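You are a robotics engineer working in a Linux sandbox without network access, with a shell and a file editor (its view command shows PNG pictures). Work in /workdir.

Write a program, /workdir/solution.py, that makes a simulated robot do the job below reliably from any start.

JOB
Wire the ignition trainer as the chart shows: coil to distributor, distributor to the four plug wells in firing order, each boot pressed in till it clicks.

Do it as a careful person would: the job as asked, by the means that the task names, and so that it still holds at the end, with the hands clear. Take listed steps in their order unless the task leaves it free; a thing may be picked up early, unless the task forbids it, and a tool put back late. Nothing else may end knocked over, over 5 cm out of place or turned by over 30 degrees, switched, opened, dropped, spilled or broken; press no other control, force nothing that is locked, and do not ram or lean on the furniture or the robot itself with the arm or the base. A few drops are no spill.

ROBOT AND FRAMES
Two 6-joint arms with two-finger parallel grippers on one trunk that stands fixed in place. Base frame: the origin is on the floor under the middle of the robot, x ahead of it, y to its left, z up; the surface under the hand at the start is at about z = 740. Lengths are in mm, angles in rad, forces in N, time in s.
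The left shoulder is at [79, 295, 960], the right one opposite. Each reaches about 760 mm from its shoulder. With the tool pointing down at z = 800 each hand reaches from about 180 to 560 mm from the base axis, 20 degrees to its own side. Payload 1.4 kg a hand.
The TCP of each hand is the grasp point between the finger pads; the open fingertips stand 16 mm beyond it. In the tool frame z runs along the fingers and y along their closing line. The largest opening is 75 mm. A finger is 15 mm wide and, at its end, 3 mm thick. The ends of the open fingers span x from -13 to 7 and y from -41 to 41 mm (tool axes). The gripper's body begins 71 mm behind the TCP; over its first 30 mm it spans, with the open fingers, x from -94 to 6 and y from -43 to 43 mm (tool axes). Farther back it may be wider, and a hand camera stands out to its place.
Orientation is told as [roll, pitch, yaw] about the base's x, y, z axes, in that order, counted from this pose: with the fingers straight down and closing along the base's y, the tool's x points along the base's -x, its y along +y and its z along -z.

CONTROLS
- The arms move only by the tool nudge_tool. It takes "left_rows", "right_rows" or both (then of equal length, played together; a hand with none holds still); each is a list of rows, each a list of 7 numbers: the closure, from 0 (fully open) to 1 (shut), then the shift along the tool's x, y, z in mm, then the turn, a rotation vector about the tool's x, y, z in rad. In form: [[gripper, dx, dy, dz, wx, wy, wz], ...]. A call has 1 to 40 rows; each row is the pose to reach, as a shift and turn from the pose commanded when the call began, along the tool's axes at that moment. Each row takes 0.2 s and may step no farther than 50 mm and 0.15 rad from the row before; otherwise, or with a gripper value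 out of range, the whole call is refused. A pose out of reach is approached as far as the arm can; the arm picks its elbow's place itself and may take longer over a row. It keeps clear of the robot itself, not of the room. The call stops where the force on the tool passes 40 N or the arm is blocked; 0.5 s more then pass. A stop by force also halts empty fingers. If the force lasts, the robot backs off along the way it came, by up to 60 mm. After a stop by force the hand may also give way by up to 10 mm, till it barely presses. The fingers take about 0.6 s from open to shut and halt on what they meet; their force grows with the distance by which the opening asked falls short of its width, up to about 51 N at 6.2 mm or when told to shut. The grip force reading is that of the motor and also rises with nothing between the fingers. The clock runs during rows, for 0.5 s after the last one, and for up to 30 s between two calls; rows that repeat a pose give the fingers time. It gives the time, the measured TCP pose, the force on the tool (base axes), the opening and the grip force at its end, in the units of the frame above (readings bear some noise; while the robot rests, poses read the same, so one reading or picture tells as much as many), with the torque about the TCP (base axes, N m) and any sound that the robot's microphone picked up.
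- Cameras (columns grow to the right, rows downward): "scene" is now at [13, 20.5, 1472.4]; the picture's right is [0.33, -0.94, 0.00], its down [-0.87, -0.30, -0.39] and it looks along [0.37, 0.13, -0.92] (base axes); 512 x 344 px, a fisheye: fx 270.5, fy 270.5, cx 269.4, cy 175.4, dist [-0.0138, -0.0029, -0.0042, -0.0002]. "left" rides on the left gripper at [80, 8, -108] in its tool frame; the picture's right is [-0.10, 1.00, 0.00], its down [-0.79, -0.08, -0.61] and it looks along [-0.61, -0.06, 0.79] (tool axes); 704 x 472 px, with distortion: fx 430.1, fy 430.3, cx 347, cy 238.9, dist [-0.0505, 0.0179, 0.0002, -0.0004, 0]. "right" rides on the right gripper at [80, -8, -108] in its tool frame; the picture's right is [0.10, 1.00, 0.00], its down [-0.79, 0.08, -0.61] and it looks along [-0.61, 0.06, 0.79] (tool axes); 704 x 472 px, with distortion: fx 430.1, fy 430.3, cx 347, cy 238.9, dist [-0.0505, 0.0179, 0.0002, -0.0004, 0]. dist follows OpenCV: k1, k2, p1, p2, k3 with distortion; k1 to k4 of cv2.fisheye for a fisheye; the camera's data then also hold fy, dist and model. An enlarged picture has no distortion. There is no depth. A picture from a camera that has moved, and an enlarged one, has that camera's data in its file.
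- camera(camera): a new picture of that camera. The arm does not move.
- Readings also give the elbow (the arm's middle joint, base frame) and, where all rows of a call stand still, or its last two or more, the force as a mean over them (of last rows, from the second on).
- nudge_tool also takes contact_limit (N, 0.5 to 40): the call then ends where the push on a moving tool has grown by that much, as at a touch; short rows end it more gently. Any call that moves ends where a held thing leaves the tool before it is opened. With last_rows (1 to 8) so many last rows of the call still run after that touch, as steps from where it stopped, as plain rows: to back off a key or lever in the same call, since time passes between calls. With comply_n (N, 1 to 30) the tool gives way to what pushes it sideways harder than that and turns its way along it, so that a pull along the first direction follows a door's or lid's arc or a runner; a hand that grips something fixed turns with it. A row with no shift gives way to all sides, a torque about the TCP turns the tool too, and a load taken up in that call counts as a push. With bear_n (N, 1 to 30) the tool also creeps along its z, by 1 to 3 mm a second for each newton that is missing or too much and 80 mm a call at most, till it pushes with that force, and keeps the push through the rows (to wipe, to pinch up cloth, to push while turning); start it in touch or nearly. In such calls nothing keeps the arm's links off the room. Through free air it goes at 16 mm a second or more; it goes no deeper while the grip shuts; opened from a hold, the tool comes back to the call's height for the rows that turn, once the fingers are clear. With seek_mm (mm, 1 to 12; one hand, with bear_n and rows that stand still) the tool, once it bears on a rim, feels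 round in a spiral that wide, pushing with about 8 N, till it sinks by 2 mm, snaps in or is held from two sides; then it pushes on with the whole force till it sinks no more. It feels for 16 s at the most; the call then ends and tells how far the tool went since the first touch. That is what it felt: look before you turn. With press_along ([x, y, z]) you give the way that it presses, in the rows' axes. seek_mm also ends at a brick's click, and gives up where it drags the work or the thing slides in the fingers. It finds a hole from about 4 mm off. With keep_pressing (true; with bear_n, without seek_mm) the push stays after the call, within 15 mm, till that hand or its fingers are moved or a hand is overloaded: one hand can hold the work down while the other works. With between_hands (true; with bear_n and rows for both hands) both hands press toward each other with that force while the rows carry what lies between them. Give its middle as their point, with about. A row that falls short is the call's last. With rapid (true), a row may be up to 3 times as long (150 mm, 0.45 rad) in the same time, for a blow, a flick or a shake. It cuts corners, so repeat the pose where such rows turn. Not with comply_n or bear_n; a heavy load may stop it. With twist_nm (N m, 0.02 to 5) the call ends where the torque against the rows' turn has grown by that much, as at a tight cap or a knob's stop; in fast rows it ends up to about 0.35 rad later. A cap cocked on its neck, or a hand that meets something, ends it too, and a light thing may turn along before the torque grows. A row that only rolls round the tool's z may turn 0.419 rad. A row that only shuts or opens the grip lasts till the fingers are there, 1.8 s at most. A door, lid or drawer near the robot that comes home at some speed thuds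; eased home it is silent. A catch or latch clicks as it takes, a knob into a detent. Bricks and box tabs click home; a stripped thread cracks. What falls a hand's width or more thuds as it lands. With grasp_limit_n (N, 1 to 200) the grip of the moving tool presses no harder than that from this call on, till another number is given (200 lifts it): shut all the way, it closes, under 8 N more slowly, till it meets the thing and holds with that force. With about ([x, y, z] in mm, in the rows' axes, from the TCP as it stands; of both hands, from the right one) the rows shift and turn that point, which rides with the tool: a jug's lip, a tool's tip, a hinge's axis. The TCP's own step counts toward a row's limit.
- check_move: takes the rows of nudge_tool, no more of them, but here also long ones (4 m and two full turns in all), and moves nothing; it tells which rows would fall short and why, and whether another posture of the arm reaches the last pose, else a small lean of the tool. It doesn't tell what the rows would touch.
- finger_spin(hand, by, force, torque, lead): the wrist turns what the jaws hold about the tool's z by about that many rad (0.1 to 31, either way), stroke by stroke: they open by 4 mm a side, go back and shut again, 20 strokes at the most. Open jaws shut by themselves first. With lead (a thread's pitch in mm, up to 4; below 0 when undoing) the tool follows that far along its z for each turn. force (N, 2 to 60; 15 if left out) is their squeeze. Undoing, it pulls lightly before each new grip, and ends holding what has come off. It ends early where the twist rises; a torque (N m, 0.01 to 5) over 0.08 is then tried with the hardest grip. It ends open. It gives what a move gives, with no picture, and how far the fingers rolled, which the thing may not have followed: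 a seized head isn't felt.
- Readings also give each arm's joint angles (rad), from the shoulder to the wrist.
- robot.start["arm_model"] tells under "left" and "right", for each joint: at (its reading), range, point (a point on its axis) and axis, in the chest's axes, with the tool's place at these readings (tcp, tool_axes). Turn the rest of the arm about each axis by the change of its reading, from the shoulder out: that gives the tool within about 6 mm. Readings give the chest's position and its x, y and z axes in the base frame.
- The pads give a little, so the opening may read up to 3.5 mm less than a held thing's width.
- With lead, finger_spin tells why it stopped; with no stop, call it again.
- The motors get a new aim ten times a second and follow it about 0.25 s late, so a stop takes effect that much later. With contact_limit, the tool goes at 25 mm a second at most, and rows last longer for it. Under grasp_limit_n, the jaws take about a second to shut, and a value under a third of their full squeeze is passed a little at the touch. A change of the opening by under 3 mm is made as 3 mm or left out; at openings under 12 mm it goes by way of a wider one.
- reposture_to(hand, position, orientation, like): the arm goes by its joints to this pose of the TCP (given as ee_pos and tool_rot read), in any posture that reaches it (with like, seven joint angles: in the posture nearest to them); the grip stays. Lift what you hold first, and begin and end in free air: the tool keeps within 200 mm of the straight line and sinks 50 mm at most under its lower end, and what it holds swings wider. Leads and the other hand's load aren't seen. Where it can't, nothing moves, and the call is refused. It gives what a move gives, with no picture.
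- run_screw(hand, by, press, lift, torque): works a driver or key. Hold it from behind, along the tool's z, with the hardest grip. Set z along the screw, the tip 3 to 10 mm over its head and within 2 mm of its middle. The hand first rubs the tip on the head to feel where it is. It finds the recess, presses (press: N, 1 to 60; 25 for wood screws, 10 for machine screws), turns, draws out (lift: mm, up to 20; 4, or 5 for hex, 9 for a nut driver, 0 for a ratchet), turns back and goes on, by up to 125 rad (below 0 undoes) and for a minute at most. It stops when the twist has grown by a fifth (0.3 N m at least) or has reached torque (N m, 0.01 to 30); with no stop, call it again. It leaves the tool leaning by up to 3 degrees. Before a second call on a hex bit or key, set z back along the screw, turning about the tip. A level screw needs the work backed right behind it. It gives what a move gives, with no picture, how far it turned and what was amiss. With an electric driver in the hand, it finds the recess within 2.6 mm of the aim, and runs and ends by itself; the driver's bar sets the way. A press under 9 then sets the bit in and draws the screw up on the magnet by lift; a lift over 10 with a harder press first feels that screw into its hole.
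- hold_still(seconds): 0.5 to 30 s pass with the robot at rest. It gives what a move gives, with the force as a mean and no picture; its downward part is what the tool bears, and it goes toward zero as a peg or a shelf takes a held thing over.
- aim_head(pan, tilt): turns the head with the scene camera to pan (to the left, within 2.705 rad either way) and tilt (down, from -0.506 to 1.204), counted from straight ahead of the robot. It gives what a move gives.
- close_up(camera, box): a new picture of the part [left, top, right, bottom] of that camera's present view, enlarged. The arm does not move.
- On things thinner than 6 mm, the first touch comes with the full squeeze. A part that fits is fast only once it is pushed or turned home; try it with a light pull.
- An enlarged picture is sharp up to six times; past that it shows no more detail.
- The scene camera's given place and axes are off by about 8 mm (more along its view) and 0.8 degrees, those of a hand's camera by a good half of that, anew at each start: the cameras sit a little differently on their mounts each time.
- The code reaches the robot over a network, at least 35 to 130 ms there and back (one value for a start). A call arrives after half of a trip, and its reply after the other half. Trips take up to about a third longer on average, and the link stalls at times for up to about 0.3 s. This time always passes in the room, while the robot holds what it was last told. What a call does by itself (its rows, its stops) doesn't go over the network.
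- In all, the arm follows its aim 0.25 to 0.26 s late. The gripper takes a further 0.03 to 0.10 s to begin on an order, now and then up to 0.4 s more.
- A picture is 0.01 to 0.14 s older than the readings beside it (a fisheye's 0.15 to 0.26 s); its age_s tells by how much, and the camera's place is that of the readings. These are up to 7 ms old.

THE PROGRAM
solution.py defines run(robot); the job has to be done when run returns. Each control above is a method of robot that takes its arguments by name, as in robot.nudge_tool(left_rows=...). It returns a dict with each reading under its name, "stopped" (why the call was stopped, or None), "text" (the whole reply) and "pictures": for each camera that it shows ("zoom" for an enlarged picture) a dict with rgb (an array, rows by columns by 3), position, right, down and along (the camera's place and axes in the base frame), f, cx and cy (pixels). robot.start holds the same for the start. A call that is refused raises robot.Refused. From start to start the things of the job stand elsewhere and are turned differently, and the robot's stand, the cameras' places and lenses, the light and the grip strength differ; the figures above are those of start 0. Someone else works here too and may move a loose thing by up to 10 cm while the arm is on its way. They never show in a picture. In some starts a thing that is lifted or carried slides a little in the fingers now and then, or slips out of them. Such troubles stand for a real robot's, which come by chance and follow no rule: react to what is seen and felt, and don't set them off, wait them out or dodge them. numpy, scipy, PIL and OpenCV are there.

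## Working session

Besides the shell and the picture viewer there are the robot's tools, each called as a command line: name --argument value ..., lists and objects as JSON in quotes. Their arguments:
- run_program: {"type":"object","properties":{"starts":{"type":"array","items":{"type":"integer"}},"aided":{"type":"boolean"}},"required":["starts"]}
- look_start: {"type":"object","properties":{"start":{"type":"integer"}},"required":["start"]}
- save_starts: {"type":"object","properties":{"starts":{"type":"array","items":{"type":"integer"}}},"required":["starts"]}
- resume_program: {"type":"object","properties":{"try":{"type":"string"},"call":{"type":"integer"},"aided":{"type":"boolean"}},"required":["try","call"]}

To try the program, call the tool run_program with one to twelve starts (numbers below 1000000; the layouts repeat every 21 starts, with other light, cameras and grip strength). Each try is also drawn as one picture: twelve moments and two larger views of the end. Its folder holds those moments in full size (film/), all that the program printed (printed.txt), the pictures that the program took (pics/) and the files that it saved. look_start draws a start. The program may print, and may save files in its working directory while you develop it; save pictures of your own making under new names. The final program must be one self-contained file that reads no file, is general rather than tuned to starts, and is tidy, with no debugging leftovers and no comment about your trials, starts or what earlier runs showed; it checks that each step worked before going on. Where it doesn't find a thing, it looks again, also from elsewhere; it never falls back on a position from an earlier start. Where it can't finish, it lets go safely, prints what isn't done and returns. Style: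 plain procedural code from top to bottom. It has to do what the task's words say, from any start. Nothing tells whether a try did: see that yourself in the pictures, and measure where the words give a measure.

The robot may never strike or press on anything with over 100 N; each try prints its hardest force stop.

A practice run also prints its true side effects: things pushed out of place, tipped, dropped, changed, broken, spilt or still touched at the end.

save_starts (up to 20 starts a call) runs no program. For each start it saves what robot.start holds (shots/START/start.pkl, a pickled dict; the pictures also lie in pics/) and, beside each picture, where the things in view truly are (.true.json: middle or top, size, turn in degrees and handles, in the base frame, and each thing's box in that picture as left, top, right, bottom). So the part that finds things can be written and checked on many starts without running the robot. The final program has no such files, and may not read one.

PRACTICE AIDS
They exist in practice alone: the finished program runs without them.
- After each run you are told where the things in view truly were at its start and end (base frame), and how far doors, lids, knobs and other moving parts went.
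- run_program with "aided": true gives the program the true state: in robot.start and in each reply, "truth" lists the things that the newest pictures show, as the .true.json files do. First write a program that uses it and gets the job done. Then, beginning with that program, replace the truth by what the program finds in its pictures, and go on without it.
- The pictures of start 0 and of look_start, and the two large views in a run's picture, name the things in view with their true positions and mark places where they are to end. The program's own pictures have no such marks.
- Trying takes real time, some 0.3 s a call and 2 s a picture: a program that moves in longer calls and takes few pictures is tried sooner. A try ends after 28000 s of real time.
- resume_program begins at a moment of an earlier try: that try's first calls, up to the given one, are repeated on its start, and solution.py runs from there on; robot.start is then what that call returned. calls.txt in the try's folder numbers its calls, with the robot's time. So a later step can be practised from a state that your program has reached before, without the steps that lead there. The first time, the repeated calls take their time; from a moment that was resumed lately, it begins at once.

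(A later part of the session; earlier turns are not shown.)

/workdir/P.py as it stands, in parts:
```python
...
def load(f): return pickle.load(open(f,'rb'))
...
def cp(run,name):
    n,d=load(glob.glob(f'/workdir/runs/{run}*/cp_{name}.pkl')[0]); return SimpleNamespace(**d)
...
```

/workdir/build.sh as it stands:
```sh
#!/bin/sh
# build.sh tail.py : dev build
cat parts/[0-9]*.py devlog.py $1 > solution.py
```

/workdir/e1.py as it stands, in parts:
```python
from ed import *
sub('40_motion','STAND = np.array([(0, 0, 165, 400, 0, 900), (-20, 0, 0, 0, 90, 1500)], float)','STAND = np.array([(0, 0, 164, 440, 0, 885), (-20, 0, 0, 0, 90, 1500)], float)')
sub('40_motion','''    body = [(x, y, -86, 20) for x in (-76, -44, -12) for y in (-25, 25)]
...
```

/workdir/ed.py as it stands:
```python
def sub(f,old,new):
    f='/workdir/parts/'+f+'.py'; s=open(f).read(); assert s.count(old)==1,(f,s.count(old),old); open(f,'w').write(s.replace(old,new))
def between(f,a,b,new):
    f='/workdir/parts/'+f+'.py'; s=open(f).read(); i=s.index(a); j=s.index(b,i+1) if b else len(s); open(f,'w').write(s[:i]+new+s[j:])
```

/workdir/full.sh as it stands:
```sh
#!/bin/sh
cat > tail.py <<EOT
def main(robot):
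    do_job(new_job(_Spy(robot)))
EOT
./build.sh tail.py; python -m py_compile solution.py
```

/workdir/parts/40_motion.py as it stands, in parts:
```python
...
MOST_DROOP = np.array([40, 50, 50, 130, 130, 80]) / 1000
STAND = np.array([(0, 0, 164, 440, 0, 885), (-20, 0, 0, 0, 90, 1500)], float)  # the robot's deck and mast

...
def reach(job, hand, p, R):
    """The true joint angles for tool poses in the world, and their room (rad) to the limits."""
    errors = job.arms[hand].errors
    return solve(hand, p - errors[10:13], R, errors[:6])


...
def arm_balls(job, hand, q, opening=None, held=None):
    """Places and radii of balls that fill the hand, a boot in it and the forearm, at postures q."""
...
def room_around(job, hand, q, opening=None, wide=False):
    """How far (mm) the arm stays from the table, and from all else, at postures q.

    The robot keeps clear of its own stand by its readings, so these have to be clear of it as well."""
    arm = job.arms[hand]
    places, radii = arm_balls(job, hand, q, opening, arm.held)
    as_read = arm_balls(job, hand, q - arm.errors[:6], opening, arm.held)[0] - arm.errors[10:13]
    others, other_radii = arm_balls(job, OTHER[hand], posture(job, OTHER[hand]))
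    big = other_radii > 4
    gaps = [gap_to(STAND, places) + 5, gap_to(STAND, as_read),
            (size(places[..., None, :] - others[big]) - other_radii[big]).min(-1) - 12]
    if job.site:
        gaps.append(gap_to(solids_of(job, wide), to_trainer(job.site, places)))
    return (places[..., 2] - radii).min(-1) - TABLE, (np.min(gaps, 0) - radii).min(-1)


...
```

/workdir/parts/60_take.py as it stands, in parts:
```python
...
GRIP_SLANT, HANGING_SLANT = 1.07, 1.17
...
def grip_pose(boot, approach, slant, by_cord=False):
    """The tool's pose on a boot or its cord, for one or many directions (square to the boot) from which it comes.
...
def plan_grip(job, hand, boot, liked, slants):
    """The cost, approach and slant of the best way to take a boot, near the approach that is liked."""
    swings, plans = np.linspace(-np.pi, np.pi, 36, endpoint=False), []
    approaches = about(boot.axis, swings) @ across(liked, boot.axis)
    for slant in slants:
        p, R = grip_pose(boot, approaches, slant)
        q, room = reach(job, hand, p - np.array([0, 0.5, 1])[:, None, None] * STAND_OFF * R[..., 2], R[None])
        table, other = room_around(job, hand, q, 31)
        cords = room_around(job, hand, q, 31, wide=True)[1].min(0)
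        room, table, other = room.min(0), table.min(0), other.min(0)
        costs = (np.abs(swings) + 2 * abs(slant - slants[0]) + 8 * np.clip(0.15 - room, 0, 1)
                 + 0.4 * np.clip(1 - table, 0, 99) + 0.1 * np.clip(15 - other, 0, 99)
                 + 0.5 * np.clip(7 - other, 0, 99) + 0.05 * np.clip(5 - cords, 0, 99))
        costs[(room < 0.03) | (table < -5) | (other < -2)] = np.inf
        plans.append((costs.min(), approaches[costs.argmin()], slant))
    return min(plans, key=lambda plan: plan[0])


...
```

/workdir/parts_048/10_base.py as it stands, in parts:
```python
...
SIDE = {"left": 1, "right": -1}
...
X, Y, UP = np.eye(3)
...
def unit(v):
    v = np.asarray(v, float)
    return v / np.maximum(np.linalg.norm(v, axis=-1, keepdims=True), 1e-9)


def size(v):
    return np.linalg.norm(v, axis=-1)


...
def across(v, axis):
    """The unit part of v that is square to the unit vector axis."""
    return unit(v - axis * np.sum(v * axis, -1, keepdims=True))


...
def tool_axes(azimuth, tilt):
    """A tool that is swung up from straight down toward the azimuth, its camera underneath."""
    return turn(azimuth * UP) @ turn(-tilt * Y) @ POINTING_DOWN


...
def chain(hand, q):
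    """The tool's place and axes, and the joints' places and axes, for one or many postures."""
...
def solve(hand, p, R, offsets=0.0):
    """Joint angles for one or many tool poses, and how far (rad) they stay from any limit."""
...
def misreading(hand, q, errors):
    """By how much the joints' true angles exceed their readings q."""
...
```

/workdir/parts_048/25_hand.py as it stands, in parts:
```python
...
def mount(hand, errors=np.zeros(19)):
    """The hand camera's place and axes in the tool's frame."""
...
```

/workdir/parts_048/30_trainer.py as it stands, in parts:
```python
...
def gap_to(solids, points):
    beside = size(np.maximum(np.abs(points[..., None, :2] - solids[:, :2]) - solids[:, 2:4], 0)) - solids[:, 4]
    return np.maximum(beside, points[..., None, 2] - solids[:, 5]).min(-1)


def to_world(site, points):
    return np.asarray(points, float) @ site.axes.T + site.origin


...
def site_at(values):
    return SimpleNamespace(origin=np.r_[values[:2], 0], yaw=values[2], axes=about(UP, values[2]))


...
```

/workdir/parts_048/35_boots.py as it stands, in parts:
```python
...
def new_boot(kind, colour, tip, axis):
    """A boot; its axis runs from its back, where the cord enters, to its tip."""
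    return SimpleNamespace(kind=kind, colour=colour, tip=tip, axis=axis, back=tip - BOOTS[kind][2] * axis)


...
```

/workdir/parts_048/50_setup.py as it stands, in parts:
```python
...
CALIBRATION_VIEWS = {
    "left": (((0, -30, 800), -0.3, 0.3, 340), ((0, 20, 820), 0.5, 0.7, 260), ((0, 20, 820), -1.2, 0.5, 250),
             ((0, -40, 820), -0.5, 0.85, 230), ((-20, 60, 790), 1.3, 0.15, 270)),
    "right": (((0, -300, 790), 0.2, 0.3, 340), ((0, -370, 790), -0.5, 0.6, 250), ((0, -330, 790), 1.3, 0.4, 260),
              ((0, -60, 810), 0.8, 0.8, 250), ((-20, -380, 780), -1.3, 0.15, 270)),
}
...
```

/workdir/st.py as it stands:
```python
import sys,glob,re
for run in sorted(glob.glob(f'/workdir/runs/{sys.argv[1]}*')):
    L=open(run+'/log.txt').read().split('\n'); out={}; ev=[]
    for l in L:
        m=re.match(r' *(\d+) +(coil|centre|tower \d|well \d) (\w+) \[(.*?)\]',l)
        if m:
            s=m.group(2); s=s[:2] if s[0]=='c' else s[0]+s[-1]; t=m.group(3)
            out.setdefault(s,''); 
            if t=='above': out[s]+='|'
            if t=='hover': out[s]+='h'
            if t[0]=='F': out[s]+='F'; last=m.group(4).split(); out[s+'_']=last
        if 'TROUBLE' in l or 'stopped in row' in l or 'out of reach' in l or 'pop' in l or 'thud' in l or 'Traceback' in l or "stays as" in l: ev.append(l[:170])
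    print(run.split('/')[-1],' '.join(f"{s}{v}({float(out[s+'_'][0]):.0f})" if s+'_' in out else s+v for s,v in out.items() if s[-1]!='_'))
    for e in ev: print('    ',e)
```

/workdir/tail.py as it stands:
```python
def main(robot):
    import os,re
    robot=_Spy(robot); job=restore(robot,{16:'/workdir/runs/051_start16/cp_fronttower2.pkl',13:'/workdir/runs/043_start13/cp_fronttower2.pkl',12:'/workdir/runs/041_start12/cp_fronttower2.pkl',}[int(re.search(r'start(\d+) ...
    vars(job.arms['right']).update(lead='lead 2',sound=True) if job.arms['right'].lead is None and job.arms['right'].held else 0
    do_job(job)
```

```bash
cd /workdir && cat > s61.py <<'EOF'
from P import *
job=cp('051_start16','begin4446'); print(type(job))
import json
print(sorted(glob.glob('runs/051_start16/pics/45*')))
cam,seen=load('runs/051_start16/k1.pkl')
view=load('runs/051_start16/k0.pkl')
arm=job.arms['right']; print(arm.errors[:13],arm.slack[:,0])
b0=new_boot('long','red',np.array([215.35,-402.78,749.01]),unit([0.01,-1,0]))
cost,ap,sl=plan_grip(job,'right',b0,-UP,(GRIP_SLANT,GRIP_SLANT+.1,GRIP_SLANT-.07)); print(cost,ap,sl)
for b in(b0,seen):
  p,R=grip_pose(b,across(ap,b.axis),sl)
  for back in (0,17,26,65):
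    q=reach(job,'right',p-back*R[:,2],R)[0]
    for name,qq in(('off',q-arm.errors[:6]),('aim',q-misreading('right',q,arm.errors)+arm.slack[:,0])):
        pl,r=arm_balls(job,'right',qq,31); pl=pl-arm.errors[10:13]; g=gap_to(STAND,pl)-r; i=g.argmin()
        print(back,name,round(g[i],1),i,pl[i],chain('right',qq)[0],end=' | ')
    print(room_around(job,'right',q,31))
EOF
python s61.py; sed -n '456,459p;474,476p' runs/051_start16/calls.txt | cut -c1-200
```

```text
<class 'types.SimpleNamespace'>
[]
[ 0.01  0.    0.01  0.06  0.05 -0.01 -0.    0.    0.01  0.   22.04 -0.62 -0.65] [ 0.    0.    0.   -0.01  0.    0.  ]
4.324662378113743 [-0.17 -0.   -0.98] 1.1700000000000002
0 off 4.2 25 [ 188.21 -249.62  808.59] [ 204.62 -349.88  749.64] | 0 aim 5.6 25 [ 189.6  -249.39  807.62] [ 206.51 -349.71  748.92] | (np.float64(-2.5836342338659506), np.float64(4.205114216357032))
17 off 6.6 25 [ 190.6  -242.67  824.24] [ 206.84 -342.85  765.11] | 17 aim 8.1 25 [ 192.11 -242.36  823.28] [ 208.86 -342.58  764.36] | (np.float64(12.831324171161214), np.float64(6.60020965283735))
26 off 7.9 25 [ 191.86 -239.01  832.52] [ 208.01 -339.15  773.3 ] | 26 aim 9.4 25 [ 193.43 -238.65  831.56] [ 210.1  -338.82  772.54] | (np.float64(20.99218438029675), np.float64(7.863998003471721))
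65 off 13.3 25 [ 197.33 -223.25  868.35] [ 213.11 -323.26  808.79] | 65 aim 15.1 25 [ 199.08 -222.7   867.44] [ 215.41 -322.68  808.  ] | (np.float64(56.35591123413042), np.float64(13.327768865436724))
0 off -0.3 25 [ 183.75 -251.5   808.82] [ 200.98 -352.05  750.59] | 0 aim 1.1 25 [ 185.14 -251.28  807.87] [ 202.86 -351.89  749.9 ] | (np.float64(-1.5469905763696943), np.float64(-0.25385346016861376))
17 off 2.1 25 [ 186.07 -244.41  824.42] [ 203.11 -344.88  766.01] | 17 aim 3.6 25 [ 187.59 -244.1   823.48] [ 205.14 -344.6   765.28] | (np.float64(13.822036132194398), np.float64(2.0710329459773504))
26 off 3.3 25 [ 187.3  -240.67  832.68] [ 204.25 -341.11  774.17] | 26 aim 4.9 25 [ 188.87 -240.31  831.74] [ 206.33 -340.77  773.43] | (np.float64(21.958579556103132), np.float64(3.297554076785673))
65 off 8.6 25 [ 192.6  -224.6   868.41] [ 209.16 -324.89  809.54] | 65 aim 10.4 25 [ 194.35 -224.03  867.52] [ 211.46 -324.3   808.77] | (np.float64(57.21693365761905), np.float64(8.601160526865584))
456 847.3 s camera
457 849.5 s nudge_tool
458 850.7 s nudge_tool
459 851.5 s reposture_to
474 881.4 s nudge_tool
475 883.2 s nudge_tool
476 884.0 s reposture_to
```

```bash
cd /workdir && python - <<'EOF'
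from ed import *
sub('40_motion','(0, 0, 164, 440, 0, 885)','(0, 0, 170, 440, 0, 885)')
sub('40_motion','gap_to(STAND, places) + 5,','gap_to(STAND, places) + 10,')
sub('60_take','(table < -5) | (other < -2)','(table < -11) | (other < -2)')
EOF
python s61.py | cut -c1-220; cat >> s61.py <<'EOF'
for hand,b in(('left',new_boot('short','red',np.array([206.9,304.82,749.01]),unit([0.0,1,0]))),('right',b0)):
  for dx in(10,0,-10,-20,-30):
    bb=new_boot(b.kind,'red',b.tip+dx*X,b.axis); cost,ap,sl=plan_grip(job,hand,bb,-UP,(GRIP_SLANT,GRIP_SLANT+.1,GRIP_SLANT-.07)); print(hand,dx,round(cost,1),ap,sl)
EOF
python s61.py | tail -10
```

```text
<class 'types.SimpleNamespace'>
[]
[ 0.01  0.    0.01  0.06  0.05 -0.01 -0.    0.    0.01  0.   22.04 -0.62 -0.65] [ 0.    0.    0.   -0.01  0.    0.  ]
3.8015579969713706 [-0.34 -0.   -0.94] 1.1700000000000002
0 off 7.4 24 [ 182.39 -241.02  799.36] [ 205.2  -350.45  747.93] | 0 aim 8.5 24 [ 183.49 -240.94  797.96] [ 206.68 -350.47  746.9 ] | (np.float64(-5.229860142864823), np.float64(7.394519105734247))
17 off 12.5 24 [ 187.5  -234.14  814.33] [ 210.19 -343.51  762.73] | 17 aim 13.7 24 [ 188.71 -233.99  812.92] [ 211.79 -343.45  761.66] | (np.float64(9.478922019891115), np.float64(12.497325541604766))
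26 off 15.2 24 [ 190.2  -230.5   822.25] [ 212.83 -339.85  770.57] | 26 aim 16.5 24 [ 191.46 -230.33  820.83] [ 214.5  -339.75  769.48] | (np.float64(17.265924251582874), np.float64(15.197421312200447))
65 off 26.9 24 [ 201.9  -214.86  856.52] [ 224.3  -324.1   804.52] | 65 aim 28.4 24 [ 203.36 -214.53  855.09] [ 226.19 -323.83  803.38] | (np.float64(51.009600023342614), np.float64(26.896308459343913))
0 off 2.9 24 [ 177.86 -243.01  799.51] [ 201.55 -352.63  748.88] | 0 aim 4.0 24 [ 178.96 -242.93  798.13] [ 203.03 -352.64  747.88] | (np.float64(-4.193201702013766), np.float64(2.863112129992885))
17 off 7.9 24 [ 182.9  -235.96  814.44] [ 206.46 -345.53  763.63] | 17 aim 9.1 24 [ 184.11 -235.82  813.05] [ 208.07 -345.46  762.59] | (np.float64(10.469647641390793), np.float64(7.899837198149157))
26 off 10.6 24 [ 185.57 -232.25  822.34] [ 209.07 -341.78  771.44] | 26 aim 11.8 24 [ 186.83 -232.07  820.94] [ 210.73 -341.67  770.38] | (np.float64(18.232332495326546), np.float64(10.565047834242733))
65 off 22.1 24 [ 197.11 -216.24  856.51] [ 220.38 -325.67  805.28] | 65 aim 23.6 24 [ 198.58 -215.91  855.11] [ 222.26 -325.39  804.17] | (np.float64(51.870632950754384), np.float64(22.114344404543743))
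left 10 3.5 [-0.34  0.   -0.94] 1.1700000000000002
left 0 4.7 [-0.5   0.   -0.87] 1.1700000000000002
left -10 9.5 [-0.64  0.   -0.77] 1.07
left -20 11.6 [-0.64  0.   -0.77] 1.1700000000000002
left -30 inf [0. 0. 1.] 1.07
right 10 2.5 [-0.17 -0.   -0.98] 1.1700000000000002
right 0 3.8 [-0.34 -0.   -0.94] 1.1700000000000002
right -10 8.9 [-0.5  -0.   -0.87] 1.1700000000000002
right -20 inf [-0. -0.  1.] 1.07
right -30 inf [-0. -0.  1.] 1.07
```

```bash
cd /workdir && ./full.sh
```

```text
(no output)
```

run_program --starts '[35,37,39,20,38,21]'

```text
start 35: the program ran to its end; ended at 1040 s after 596 calls; force stops 0; side effects: none; picture: runs/054_start35/film.png
truly, at the start (base frame, mm): blue coil lead middle [442.0, 176.0, 745.0]; short boot middle [462.0, 322.0, 749.0], turned -7.0 degrees; short boot middle [422.0, 30.0, 749.0], turned 172.0 degrees; shortest red lead middle [405.0, -302.0, 747.0]; short boot middle [416.0, -135.0, 749.0], turned -5.0 degrees; long boot middle [385.0, -480.0, 749.0], turned 176.0 degrees; short red lead middle [360.0, -109.0, 750.0]; short boot middle [388.0, 99.0, 749.0], turned -2.0 degrees; long boot middle [274.0, -311.0, 749.0], turned 152.0 degrees; long red lead middle [365.0, 35.0, 744.0]; short boot middle [372.0, 308.0, 749.0], turned 0.0 degrees; long boot middle [358.0, -248.0, 749.0], turned 178.0 degrees; longest red lead middle [321.0, -118.0, 744.0]; short boot middle [300.0, 203.0, 749.0], turned 173.0 degrees; long boot middle [343.0, -451.0, 749.0], turned 4.0 degrees
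truly, at the end (base frame, mm): blue coil lead middle [557.0, 126.0, 934.0]; short boot middle [546.0, 73.0, 857.0], turned 31.0 degrees; short boot middle [545.0, 178.0, 851.0], turned 147.0 degrees; shortest red lead middle [543.0, 2.0, 923.0]; short boot middle [520.0, 49.0, 843.0], turned 78.0 degrees; long boot middle [545.0, -53.0, 812.0], turned 157.0 degrees; short red lead middle [545.0, -54.0, 938.0]; short boot middle [569.0, 48.0, 843.0], turned 3.0 degrees; long boot middle [545.0, -141.0, 812.0], turned -146.0 degrees; long red lead middle [539.0, -69.0, 953.0]; short boot middle [520.0, 98.0, 843.0], turned -16.0 degrees; long boot middle [545.0, -228.0, 812.0], turned 115.0 degrees; longest red lead middle [534.0, -104.0, 959.0]; long boot middle [545.0, -316.0, 812.0], turned 88.0 degrees; thermostat carton middle [375.0, 585.0, 754.0], turned -84.0 degrees; brown kit box left front ear middle [345.0, 749.0, 741.0], turned to -0.0 degrees (shut 90.0, open 0.0)
truly, parts that move: brown kit box left front ear turns from 90 (shut) to 0 (open) degrees: -0 at the start, -0 to -0 on the way, -0 at the end
All five leads are plugged in.

start 37: the program ran to its end; ended at 219 s after 124 calls; force stops 0; side effects: none; picture: runs/054_start37/film.png
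truly, at the start (base frame, mm): blue coil lead middle [322.0, 243.0, 745.0]; short boot middle [312.0, 391.0, 749.0], turned 4.0 degrees; short boot middle [332.0, 96.0, 749.0], turned -176.0 degrees; shortest red lead middle [323.0, -194.0, 745.0]; short boot middle [330.0, -27.0, 749.0], turned -1.0 degrees; long boot middle [318.0, -372.0, 749.0], turned 178.0 degrees; short red lead middle [306.0, -2.0, 745.0]; short boot middle [308.0, 210.0, 749.0], turned 7.0 degrees; long boot middle [304.0, -226.0, 749.0], turned 4.0 degrees; long red lead middle [250.0, -95.0, 744.0]; short boot middle [246.0, 177.0, 749.0], turned 3.0 degrees; long boot middle [254.0, -378.0, 749.0], turned -179.0 degrees; longest red lead middle [204.0, -35.0, 744.0]; short boot middle [199.0, 288.0, 749.0], turned 101.0 degrees; long boot middle [208.0, -368.0, 749.0], turned 1.0 degrees
truly, at the end (base frame, mm): blue coil lead middle [322.0, 243.0, 745.0]; short boot middle [312.0, 391.0, 749.0], turned 4.0 degrees; short boot middle [332.0, 96.0, 749.0], turned -176.0 degrees; shortest red lead middle [323.0, -194.0, 745.0]; short boot middle [330.0, -27.0, 749.0], turned -1.0 degrees; long boot middle [318.0, -372.0, 749.0], turned 178.0 degrees; short red lead middle [306.0, -2.0, 745.0]; short boot middle [308.0, 210.0, 749.0], turned 7.0 degrees; long boot middle [304.0, -226.0, 749.0], turned 4.0 degrees; long red lead middle [250.0, -95.0, 744.0]; short boot middle [246.0, 177.0, 749.0], turned 3.0 degrees; long boot middle [254.0, -378.0, 749.0], turned -179.0 degrees; longest red lead middle [204.0, -35.0, 744.0]; short boot middle [199.0, 288.0, 749.0], turned 101.0 degrees; long boot middle [208.0, -368.0, 749.0], turned 1.0 degrees; thermostat carton middle [275.0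, 635.0, 754.0], turned -84.0 degrees
truly, parts that move: brown kit box left front ear turns from 90 (shut) to 0 (open) degrees: -0 at the start, -0 to -0 on the way, -0 at the end; brown kit box inner wall turns from 90 (shut) to 0 (open) degrees: -0 at the start, -0 to -0 on the way, -0 at the end
Setback: the left arm was stopped on its way.
Setback: the left arm was stopped on its way.
Setback: the left arm was stopped on its way.
Setback: the left arm was stopped on its way.
Setback: the left arm was stopped on its way.
Setback: the left arm was stopped on its way.
Setback: the left arm was stopped on its way.
Not done: coil lead, lead 1, lead 3, lead 4, lead 2.

start 39: the program ran to its end; ended at 949 s after 546 calls; force stops 0; side effects: none; picture: runs/054_start39/film.png
truly, at the start (base frame, mm): blue coil lead middle [447.0, 284.0, 745.0]; short boot middle [454.0, 432.0, 749.0], turned -2.0 degrees; short boot middle [440.0, 137.0, 749.0], turned 177.0 degrees; shortest red lead middle [408.0, -165.0, 745.0]; short boot middle [418.0, 2.0, 749.0], turned -1.0 degrees; long boot middle [395.0, -343.0, 749.0], turned 174.0 degrees; short red lead middle [387.0, -7.0, 745.0]; short boot middle [388.0, 206.0, 749.0], turned 172.0 degrees; long boot middle [377.0, -230.0, 749.0], turned -3.0 degrees; long red lead middle [351.0, 26.0, 744.0]; short boot middle [345.0, 299.0, 749.0], turned 4.0 degrees; long boot middle [357.0, -257.0, 749.0], turned -179.0 degrees; longest red lead middle [309.0, 58.0, 744.0]; short boot middle [314.0, 380.0, 749.0], turned 139.0 degrees; long boot middle [303.0, -275.0, 749.0], turned -1.0 degrees
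truly, at the end (base frame, mm): blue coil lead middle [555.0, 225.0, 934.0]; short boot middle [546.0, 173.0, 857.0], turned 41.0 degrees; short boot middle [545.0, 277.0, 851.0], turned 128.0 degrees; shortest red lead middle [551.0, 106.0, 920.0]; short boot middle [520.0, 149.0, 843.0], turned 10.0 degrees; long boot middle [545.0, 47.0, 812.0], turned -133.0 degrees; short red lead middle [551.0, 51.0, 939.0]; short boot middle [570.0, 148.0, 843.0], turned 14.0 degrees; long boot middle [545.0, -41.0, 812.0], turned -151.0 degrees; long red lead middle [542.0, 30.0, 953.0]; short boot middle [521.0, 198.0, 843.0], turned -32.0 degrees; long boot middle [545.0, -129.0, 812.0], turned 129.0 degrees; longest red lead middle [531.0, -3.0, 957.0]; long boot middle [545.0, -217.0, 812.0], turned 91.0 degrees; thermostat carton middle [375.0, 685.0, 754.0], turned -84.0 degrees; oil seal carton middle [475.0, 682.0, 749.0], turned -95.0 degrees
All five leads are plugged in.

start 20: the program ran to its end; ended at 1022 s after 558 calls; force stops 0; side effects: none; picture: runs/054_start20/film.png
truly, at the start (base frame, mm): blue coil lead middle [363.0, 262.0, 745.0]; short boot middle [383.0, 408.0, 749.0], turned -7.0 degrees; short boot middle [343.0, 116.0, 749.0], turned 172.0 degrees; shortest red lead middle [338.0, -262.0, 745.0]; short boot middle [327.0, -96.0, 749.0], turned -3.0 degrees; long boot middle [386.0, -431.0, 749.0], turned -157.0 degrees; short red lead middle [297.0, -25.0, 745.0]; short boot middle [297.0, 188.0, 749.0], turned 179.0 degrees; long boot middle [297.0, -248.0, 749.0], turned -1.0 degrees; long red lead middle [272.0, -44.0, 746.0]; short boot middle [221.0, 222.0, 750.0], turned -54.0 degrees; long boot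 middle [286.0, -326.0, 749.0], turned -180.0 degrees; longest red lead middle [245.0, 34.0, 744.0]; short boot middle [301.0, 350.0, 749.0], turned 168.0 degrees; long boot middle [227.0, -296.0, 749.0], turned -177.0 degrees; wiring chart middle [682.0, -144.0, 873.0], turned -102.0 degrees
truly, at the end (base frame, mm): blue coil lead middle [458.0, 179.0, 934.0]; short boot middle [445.0, 228.0, 851.0], turned -25.0 degrees; short boot middle [446.0, 123.0, 857.0], turned -176.0 degrees; shortest red lead middle [443.0, 52.0, 923.0]; short boot middle [420.0, 99.0, 843.0], turned 21.0 degrees; long boot middle [445.0, -3.0, 812.0], turned -142.0 degrees; short red lead middle [445.0, -3.0, 938.0]; short boot middle [470.0, 98.0, 843.0], turned 3.0 degrees; long boot middle [445.0, -91.0, 812.0], turned -143.0 degrees; long red lead middle [463.0, -17.0, 947.0]; short boot middle [420.0, 148.0, 843.0], turned -25.0 degrees; long boot middle [445.0, -179.0, 812.0], turned 120.0 degrees; longest red lead middle [441.0, -55.0, 963.0]; long boot middle [445.0, -267.0, 812.0], turned -167.0 degrees; thermostat carton middle [275.0, 635.0, 754.0], turned -84.0 degrees; oil seal carton middle [375.0, 632.0, 749.0], turned -95.0 degrees
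Setback: the left hand holds its boot badly.
All five leads are plugged in.

start 38: the program ran to its end; ended at 221 s after 124 calls; force stops 0; side effects: none; picture: runs/054_start38/film.png
truly, at the start (base frame, mm): blue coil lead middle [322.0, 277.0, 745.0]; short boot middle [308.0, 424.0, 749.0], turned 3.0 degrees; short boot middle [343.0, 131.0, 749.0], turned -169.0 degrees; shortest red lead middle [338.0, -180.0, 745.0]; short boot middle [323.0, -13.0, 749.0], turned 7.0 degrees; long boot middle [356.0, -357.0, 749.0], turned -174.0 degrees; short red lead middle [301.0, 5.0, 746.0]; short boot middle [284.0, 217.0, 753.0], turned -180.0 degrees; long boot middle [308.0, -218.0, 749.0], turned 0.0 degrees; long red lead middle [265.0, 94.0, 746.0]; short boot middle [268.0, 366.0, 749.0], turned 2.0 degrees; long boot middle [246.0, -188.0, 750.0], turned -142.0 degrees; longest red lead middle [244.0, -6.0, 744.0]; short boot middle [207.0, 314.0, 749.0], turned 5.0 degrees; long boot middle [288.0, -336.0, 749.0], turned 8.0 degrees
truly, at the end (base frame, mm): blue coil lead middle [322.0, 277.0, 745.0]; short boot middle [308.0, 424.0, 749.0], turned 3.0 degrees; short boot middle [343.0, 131.0, 749.0], turned -169.0 degrees; shortest red lead middle [338.0, -180.0, 745.0]; short boot middle [323.0, -13.0, 749.0], turned 7.0 degrees; long boot middle [356.0, -357.0, 749.0], turned -174.0 degrees; short red lead middle [301.0, 5.0, 746.0]; short boot middle [284.0, 217.0, 753.0], turned -180.0 degrees; long boot middle [308.0, -218.0, 749.0], turned 0.0 degrees; long red lead middle [265.0, 94.0, 746.0]; short boot middle [268.0, 366.0, 749.0], turned 2.0 degrees; long boot middle [246.0, -188.0, 750.0], turned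 -142.0 degrees; longest red lead middle [244.0, -6.0, 744.0]; short boot middle [207.0, 314.0, 749.0], turned 5.0 degrees; long boot middle [288.0, -336.0, 749.0], turned 8.0 degrees; thermostat carton middle [275.0, 685.0, 754.0], turned -84.0 degrees
truly, parts that move: brown kit box left front ear turns from 90 (shut) to 0 (open) degrees: -0 at the start, -0 to -0 on the way, -0 at the end
Setback: the left arm was stopped on its way.
Setback: the left arm was stopped on its way.
Setback: the left arm was stopped on its way.
Setback: the left arm was stopped on its way.
Setback: the left arm was stopped on its way.
Setback: the left arm was stopped on its way.
Setback: the left arm was stopped on its way.
Not done: coil lead, lead 1, lead 3, lead 4, lead 2.

start 21: the program ran to its end; ended at 987 s after 557 calls; force stops 1, the hardest at 40 N; side effects: none; picture: runs/054_start21/film.png
truly, at the start (base frame, mm): blue coil lead middle [303.0, 210.0, 745.0]; short boot middle [275.0, 355.0, 749.0], turned 11.0 degrees; short boot middle [331.0, 65.0, 749.0], turned -170.0 degrees; shortest red lead middle [343.0, -200.0, 745.0]; short boot middle [338.0, -33.0, 749.0], turned 3.0 degrees; long boot middle [350.0, -378.0, 749.0], turned -178.0 degrees; short red lead middle [272.0, 0.0, 747.0]; short boot middle [202.0, 198.0, 749.0], turned 13.0 degrees; long boot middle [298.0, -220.0, 749.0], turned -180.0 degrees; long red lead middle [251.0, -10.0, 744.0]; short boot middle [246.0, 262.0, 749.0], turned 2.0 degrees; long boot middle [255.0, -293.0, 749.0], turned -179.0 degrees; longest red lead middle [216.0, 82.0, 744.0]; short boot middle [220.0, 404.0, 749.0], turned 144.0 degrees; long boot middle [212.0, -251.0, 749.0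], turned -1.0 degrees; wiring chart middle [676.0, 24.0, 873.0], turned -102.0 degrees
truly, at the end (base frame, mm): blue coil lead middle [456.0, 225.0, 934.0]; short boot middle [446.0, 277.0, 851.0], turned -27.0 degrees; short boot middle [446.0, 173.0, 857.0], turned -171.0 degrees; shortest red lead middle [441.0, 103.0, 923.0]; short boot middle [420.0, 149.0, 843.0], turned 15.0 degrees; long boot middle [445.0, 47.0, 812.0], turned -130.0 degrees; short red lead middle [445.0, 47.0, 937.0]; short boot middle [470.0, 148.0, 843.0], turned 11.0 degrees; long boot middle [445.0, -41.0, 812.0], turned -147.0 degrees; long red lead middle [434.0, 37.0, 953.0]; short boot middle [420.0, 198.0, 843.0], turned 63.0 degrees; long boot middle [445.0, -129.0, 812.0], turned -143.0 degrees; longest red lead middle [435.0, -5.0, 959.0]; short boot middle [470.0, 198.0, 843.0], turned -43.0 degrees; long boot middle [445.0, -217.0, 812.0], turned 78.0 degrees; thermostat carton middle [275.0, 685.0, 754.0], turned -84.0 degrees
truly, parts that move: brown kit box left front ear turns from 90 (shut) to 0 (open) degrees: -0 at the start, -0 to -0 on the way, -0 at the end
All five leads are plugged in.
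```

```bash
cd /workdir; python st.py 054 | cut -c1-200
```

```text
054_start20 ce|hF(1) co|hF(1) w1|hF(3) t1|hF(-2) w3|hhF(2) t3|hF(-1) w4|hhF(2) t4|hF(-0) w2|hF(3) t2|hF(0)
      331 TROUBLE the left hand holds its boot badly [k95]
054_start21 ce|hF(0) co|hF(2) w1|hF(3) t1|hF(1) w3|hF(3) t3|hF(-1) w4|hF(5) t4|hF(-1) w2|hF(3) t2|hF(-1)
      200   ! nudge_tool stopped in row 14 (left hand): the arm was blocked; the commanded pose is now the measured one ["left hand out of reach, approached as far as the arm 
      534   ! nudge_tool stopped in row 15 (right hand): the force on the tool passed its limit at 40 N (the readings are from after the stop); the commanded pose is now the m
054_start35 ce|hF(0) co|hF(1) w1|hF(2) t1|hF(1) w3|hF(1) t3|hF(-0) w4|hhF(3) t4|hF(-1) w2|hF(2) t2|hF(1)
054_start37 
       16   ! nudge_tool None ["left hand out of reach, approached as far as the arm can: row 10 (row 10: the arm would meet the robot's body; short by 11.0 mm and 0.087 rad)"
       18 TROUBLE the left arm was stopped on its way [k4]
       33   ! nudge_tool None ["left hand out of reach, approached as far as the arm can: row 10 (row 10: the arm would meet the robot's body; short by 12.0 mm and 0.087 rad)"
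       35 TROUBLE the left arm was stopped on its way [k9]
       50   ! nudge_tool None ["left hand out of reach, approached as far as the arm can: row 10 (row 10: the arm would meet the robot's body; short by 13.0 mm and 0.087 rad)"
       52 TROUBLE the left arm was stopped on its way [k14]
       67   ! nudge_tool None ["left hand out of reach, approached as far as the arm can: row 10 (row 10: the arm would meet the robot's body; short by 12.0 mm and 0.087 rad)"
       69 TROUBLE the left arm was stopped on its way [k19]
       84   ! nudge_tool None ["left hand out of reach, approached as far as the arm can: row 11 (row 11: the arm would meet the robot's body; short by 10.0 mm and 0.087 rad)"
       86 TROUBLE the left arm was stopped on its way [k24]
      101   ! nudge_tool None ["left hand out of reach, approached as far as the arm can: row 11 (row 11: the arm would meet the robot's body; short by 11.0 mm and 0.087 rad)"
      103 TROUBLE the left arm was stopped on its way [k29]
      118   ! nudge_tool None ["left hand out of reach, approached as far as the arm can: row 11 (row 11: the arm would meet the robot's body; short by 10.0 mm and 0.087 rad)"
      120 TROUBLE the left arm was stopped on its way [k34]
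054_start38 
       16   ! nudge_tool None ["left hand out of reach, approached as far as the arm can: row 9 (row 9: the arm would meet the robot's body; short by 5.0 mm and 0.035 rad)"] 
       18 TROUBLE the left arm was stopped on its way [k4]
       33   ! nudge_tool None ["left hand out of reach, approached as far as the arm can: row 9 (row 9: the arm would meet the robot's body; short by 6.0 mm and 0.035 rad)"] 
       35 TROUBLE the left arm was stopped on its way [k9]
       50   ! nudge_tool None ["left hand out of reach, approached as far as the arm can: row 9 (row 9: the arm would meet the robot's body; short by 5.0 mm and 0.035 rad)"] 
       52 TROUBLE the left arm was stopped on its way [k14]
       67   ! nudge_tool None ["left hand out of reach, approached as far as the arm can: row 9 (row 9: the arm would meet the robot's body; short by 5.0 mm and 0.035 rad)"] 
       69 TROUBLE the left arm was stopped on its way [k19]
       84   ! nudge_tool None ["left hand out of reach, approached as far as the arm can: row 9 (row 9: the arm would meet the robot's body; short by 6.0 mm and 0.035 rad)"] 
       86 TROUBLE the left arm was stopped on its way [k24]
      101   ! nudge_tool None ["left hand out of reach, approached as far as the arm can: row 9 (row 9: the arm would meet the robot's body; short by 6.0 mm and 0.035 rad)"] 
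      103 TROUBLE the left arm was stopped on its way [k29]
      118   ! nudge_tool None ["left hand out of reach, approached as far as the arm can: row 9 (row 9: the arm would meet the robot's body; short by 5.0 mm and 0.035 rad)"] 
      120 TROUBLE the left arm was stopped on its way [k34]
054_start39 ce|hF(0) co|hF(2) w1|hF(3) t1|hF(1) w3|hhF(1) t3|hF(-1) w4|hF(3) t4|hF(-0) w2|hF(4) t2|hF(1)
```

```bash
cd /workdir && head -30 runs/054_start37/log.txt | cut -c1-250; grep "^ *\(19[0-9]\|20[0-3]\|53[0-6]\) " runs/054_start21/log.txt | cut -c1-420; cat > s62.py <<'EOF'
from P import *
for o in ((452,130,0),(449,175,0)):
  site=site_at(np.r_[o,np.zeros(6)])
  J=SimpleNamespace(arms={h:SimpleNamespace(errors=np.zeros(19),held=None) for h in SIDE})
  for hand in SIDE:
    for point,azimuth,tilt,distance in CALIBRATION_VIEWS[hand]:
        R=tool_axes(azimuth,tilt)
        ps=to_world(site,point)-R@mount(hand,np.zeros(19))[0]-np.arange(distance,distance+200,20)[:,None]*(R@unit([-0.38,0,0.92]))
        q,room=solve(hand,ps,R[None]); pl,r=arm_balls(J,hand,q,75); g=gap_to(STAND,pl)-r
        k=np.argmax((room>0.08)&(g.min(1)>45)); i=g[k].argmin()
        print(hand,azimuth,k,room[k].round(2),g.min(1)[[0,k]],ps[k].round(),i,pl[k,i].round(),chain(hand,q[k])[2][3:5].round().tolist(), 'shoulder',(size(pl[k,:-6]-(70,300*SIDE[hand],960))-r[:-6]).min().round())
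EOF
python s62.py
```

```text
   8 trainer [450.98 121.48  -0.    -0.17   0.15   0.65  -0.01  -0.02   0.  ] 0.97 [k0]
  10 mount left [ 0.25 -0.82  4.32] 0.98 
  11 view left 0.94 [ 6.68 -1.42  0.72] [k1]
  13 view left 0.9 [ 3.11  1.58 -1.64] [k2]
  15 view left 0.86 [ 1.57 -1.26  2.31] [k3]
  16   ! nudge_tool None ["left hand out of reach, approached as far as the arm can: row 10 (row 10: the arm would meet the robot's body; short by 11.0 mm and 0.087 rad)"] 
  18 TROUBLE the left arm was stopped on its way [k4]
  25 trainer [450.98 121.48  -0.    -1.38   1.97  -0.28   0.    -0.    -0.  ] 0.96 [k5]
  27 mount left [ 0.3  -0.95  4.38] 0.98 
  28 view left 0.93 [-0.76 -0.48  0.23] [k6]
  30 view left 0.89 [ 0.71  0.36 -1.04] [k7]
  32 view left 0.87 [0.35 0.92 0.95] [k8]
  33   ! nudge_tool None ["left hand out of reach, approached as far as the arm can: row 10 (row 10: the arm would meet the robot's body; short by 12.0 mm and 0.087 rad)"] 
  35 TROUBLE the left arm was stopped on its way [k9]
  42 trainer [450.98 121.48  -0.     0.82  -1.77   0.01  -0.     0.01   0.  ] 0.96 [k10]
  44 mount left [ 0.31 -0.89  4.39] 0.99 
  45 view left 0.93 [-0.71 -0.38  0.04] [k11]
  47 view left 0.87 [ 0.57  0.47 -0.62] [k12]
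  49 view left 0.87 [0.26 0.35 1.19] [k13]
  50   ! nudge_tool None ["left hand out of reach, approached as far as the arm can: row 10 (row 10: the arm would meet the robot's body; short by 13.0 mm and 0.087 rad)"] 
  52 TROUBLE the left arm was stopped on its way [k14]
  59 trainer [450.98 121.48  -0.    -0.33   0.46  -0.02   0.    -0.    -0.  ] 0.97 [k15]
  61 mount left [ 0.29 -0.83  4.36] 0.99 
  62 view left 0.93 [-0.52 -0.66  0.  ] [k16]
  64 view left 0.88 [ 0.83  0.66 -0.66] [k17]
  66 view left 0.86 [ 0.05 -0.04  1.16] [k18]
  67   ! nudge_tool None ["left hand out of reach, approached as far as the arm can: row 10 (row 10: the arm would meet the robot's body; short by 12.0 mm and 0.087 rad)"] 
  69 TROUBLE the left arm was stopped on its way [k19]
  76 trainer [450.98 121.48  -0.    -0.57   1.32   0.05   0.    -0.    -0.  ] 0.96 [k20]
  78 mount left [ 0.26 -0.77  4.36] 0.99 
 193 aim [0.99 1.4  0.62] 
 194 held left 0.88 [30.02 -0.01 26.09] 68.43 0.0 0.0 16.4 
 194 trainer 0.61 0.74 [ 0.95  0.27 -1.14] [k56]
 194   tower 1 low [2.84 1.21 5.41] tilt [0.  0.2] wind [ 1 -2 -3 -4 -2  1] droop [ 1 -1 -3 -7 -1  1] 352 
 196 aim [3.45 1.41 0.65] 
 197 held left 0.89 [29.97 -0.03 26.23] 68.28 0.0 0.0 16.4 
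 197 trainer 0.66 0.65 [-0.42 -1.    1.08] [k57]
 197   tower 1 low [ 1.26 -0.37  4.11] tilt [-0.4 -0.1] wind [ 5 -3 -2 -6  0  1] droop [ 1 -1 -3 -7 -2  1] 355 
 197 aim [0.55] 
 199 trainer 0.74 0.83 [0.42 0.43 0.52] [k58]
 199   tower 1 down [ 0.73 -0.06 -2.57] tilt [-1.2 -0.2] wind [4 0 0 5 0 2] droop [ 1 -1 -3 -7 -2  1] 357 
 200   ! nudge_tool stopped in row 14 (left hand): the arm was blocked; the commanded pose is now the measured one ["left hand out of reach, approached as far as the arm can: row 13 (row 13: the arm would meet the robot's body; short by 3.0 mm and 0.017 rad)", 'heard: snap', 'stopped in row 14 (left hand): the arm was blocked; the commanded pose is now the measured one'] 
 202   tower 1 F20 [  0.6   -0.06 -13.17] tilt [-0.  -0.1] wind [ 0  1  1  0  1 -1] droop [ 1 -1 -3 -7 -2  1] 363 
 203 [k59]
 530 held right 0.98 [29.55  0.41 19.54] 65.41 0.0 -0.0 16.6 
 530 trainer 0.7 0.69 [ 0.36 -0.23  0.31] [k148]
 530   tower 2 low [ 1.59 -0.53  6.83] tilt [-0.2  0.2] wind [ 2  4 -7 -7 -6 -3] droop [  0   3 -11  -7  -2  -2] 960 
 531 aim [0.74 0.57] 
 533 trainer 0.83 0.94 [-0.12 -0.36  0.35] [k149]
 533   tower 2 down [ 0.03  0.04 -1.66] tilt [-0.9  0.2] wind [ 2 10 -7 -2 -2 -4] droop [  0   3 -11  -7  -2  -2] 963 
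 534   ! nudge_tool stopped in row 15 (right hand): the force on the tool passed its limit at 40 N (the readings are from after the stop); the commanded pose is now the measured one ['heard: snap', 'stopped in row 15 (right hand): the force on the tool passed its limit at 40 N (the readings are from after the stop); the commanded pose is now the measured one'] 
 536   tower 2 F20 [ -0.56  -0.39 -12.75] tilt [-0.   0.2] wind [ 0  0  0  2 -2  0] droop [  0   3 -11  -7  -2  -2] 969 
left -0.3 0 0.48 [138.79 138.79] [346. 125. 982.] 11 [ 321.   80. 1036.] [[321.0, 138.0, 1225.0], [339.0, 127.0, 1154.0]] shoulder 223.0
left 0.5 0 0.76 [55.78 55.78] [368.  95. 909.] 36 [244.  36. 941.] [[291.0, 72.0, 1136.0], [303.0, 60.0, 1064.0]] shoulder 291.0
left -1.2 0 0.69 [181.8 181.8] [418. 215. 921.] 11 [364. 216. 971.] [[385.0, 256.0, 1159.0], [403.0, 253.0, 1088.0]] shoulder 294.0
left -0.5 0 0.56 [67.35 67.35] [375. 123. 883.] 36 [255. 198. 894.] [[242.0, 197.0, 1075.0], [291.0, 169.0, 1026.0]] shoulder 204.0
left 1.3 0 0.27 [196.45 196.45] [428. 145. 926.] 10 [379. 157. 981.] [[434.0, 163.0, 1171.0], [433.0, 163.0, 1097.0]] shoulder 329.0
right 0.2 0 0.53 [141.45 141.45] [ 344. -184.  972.] 10 [ 324. -137. 1026.] [[317.0, -194.0, 1215.0], [337.0, -185.0, 1144.0]] shoulder 190.0
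right -0.5 0 0.91 [74.76 74.76] [ 383. -194.  883.] 36 [ 263. -137.  929.] [[309.0, -178.0, 1114.0], [333.0, -166.0, 1045.0]] shoulder 236.0
right 1.3 0 0.58 [191.08 191.08] [ 426. -265.  904.] 10 [ 374. -266.  956.] [[410.0, -288.0, 1148.0], [419.0, -288.0, 1075.0]] shoulder 293.0
right 0.8 0 0.93 [97.8 97.8] [377.   4. 885.] 36 [ 286. -101.  903.] [[277.0, -96.0, 1084.0], [316.0, -59.0, 1032.0]] shoulder 281.0
right -1.3 0 0.37 [196.45 196.45] [ 428. -205.  916.] 11 [ 379. -217.  971.] [[432.0, -223.0, 1161.0], [433.0, -223.0, 1087.0]] shoulder 308.0
left -0.3 0 0.5 [138.12 138.12] [343. 170. 982.] 11 [ 318.  125. 1036.] [[316.0, 181.0, 1225.0], [336.0, 172.0, 1154.0]] shoulder 198.0
left 0.5 0 0.87 [52.78 52.78] [365. 140. 909.] 36 [241.  81. 941.] [[283.0, 119.0, 1135.0], [300.0, 105.0, 1064.0]] shoulder 260.0
left -1.2 0 0.63 [178.8 178.8] [415. 260. 921.] 11 [361. 261. 971.] [[386.0, 298.0, 1160.0], [400.0, 298.0, 1088.0]] shoulder 282.0
left -0.5 0 0.48 [64.35 64.35] [372. 168. 883.] 36 [252. 243. 894.] [[236.0, 234.0, 1075.0], [288.0, 214.0, 1026.0]] shoulder 184.0
left 1.3 0 0.32 [193.45 193.45] [425. 190. 926.] 10 [376. 202. 981.] [[429.0, 208.0, 1171.0], [430.0, 208.0, 1097.0]] shoulder 310.0
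right 0.2 0 0.52 [138.45 138.45] [ 341. -139.  972.] 10 [ 321.  -92. 1026.] [[316.0, -151.0, 1215.0], [334.0, -140.0, 1144.0]] shoulder 210.0
right -0.5 0 0.94 [71.76 71.76] [ 380. -149.  883.] 36 [260. -92. 929.] [[311.0, -133.0, 1115.0], [330.0, -121.0, 1045.0]] shoulder 265.0
right 1.3 0 0.63 [188.08 188.08] [ 423. -220.  904.] 10 [ 371. -221.  956.] [[404.0, -245.0, 1147.0], [416.0, -243.0, 1075.0]] shoulder 298.0
right 0.8 0 1.07 [94.8 94.8] [374.  49. 885.] 36 [283. -56. 903.] [[277.0, -54.0, 1084.0], [313.0, -14.0, 1032.0]] shoulder 310.0
right -1.3 0 0.33 [193.45 193.45] [ 425. -160.  916.] 11 [ 376. -172.  971.] [[430.0, -178.0, 1161.0], [430.0, -178.0, 1087.0]] shoulder 319.0
```

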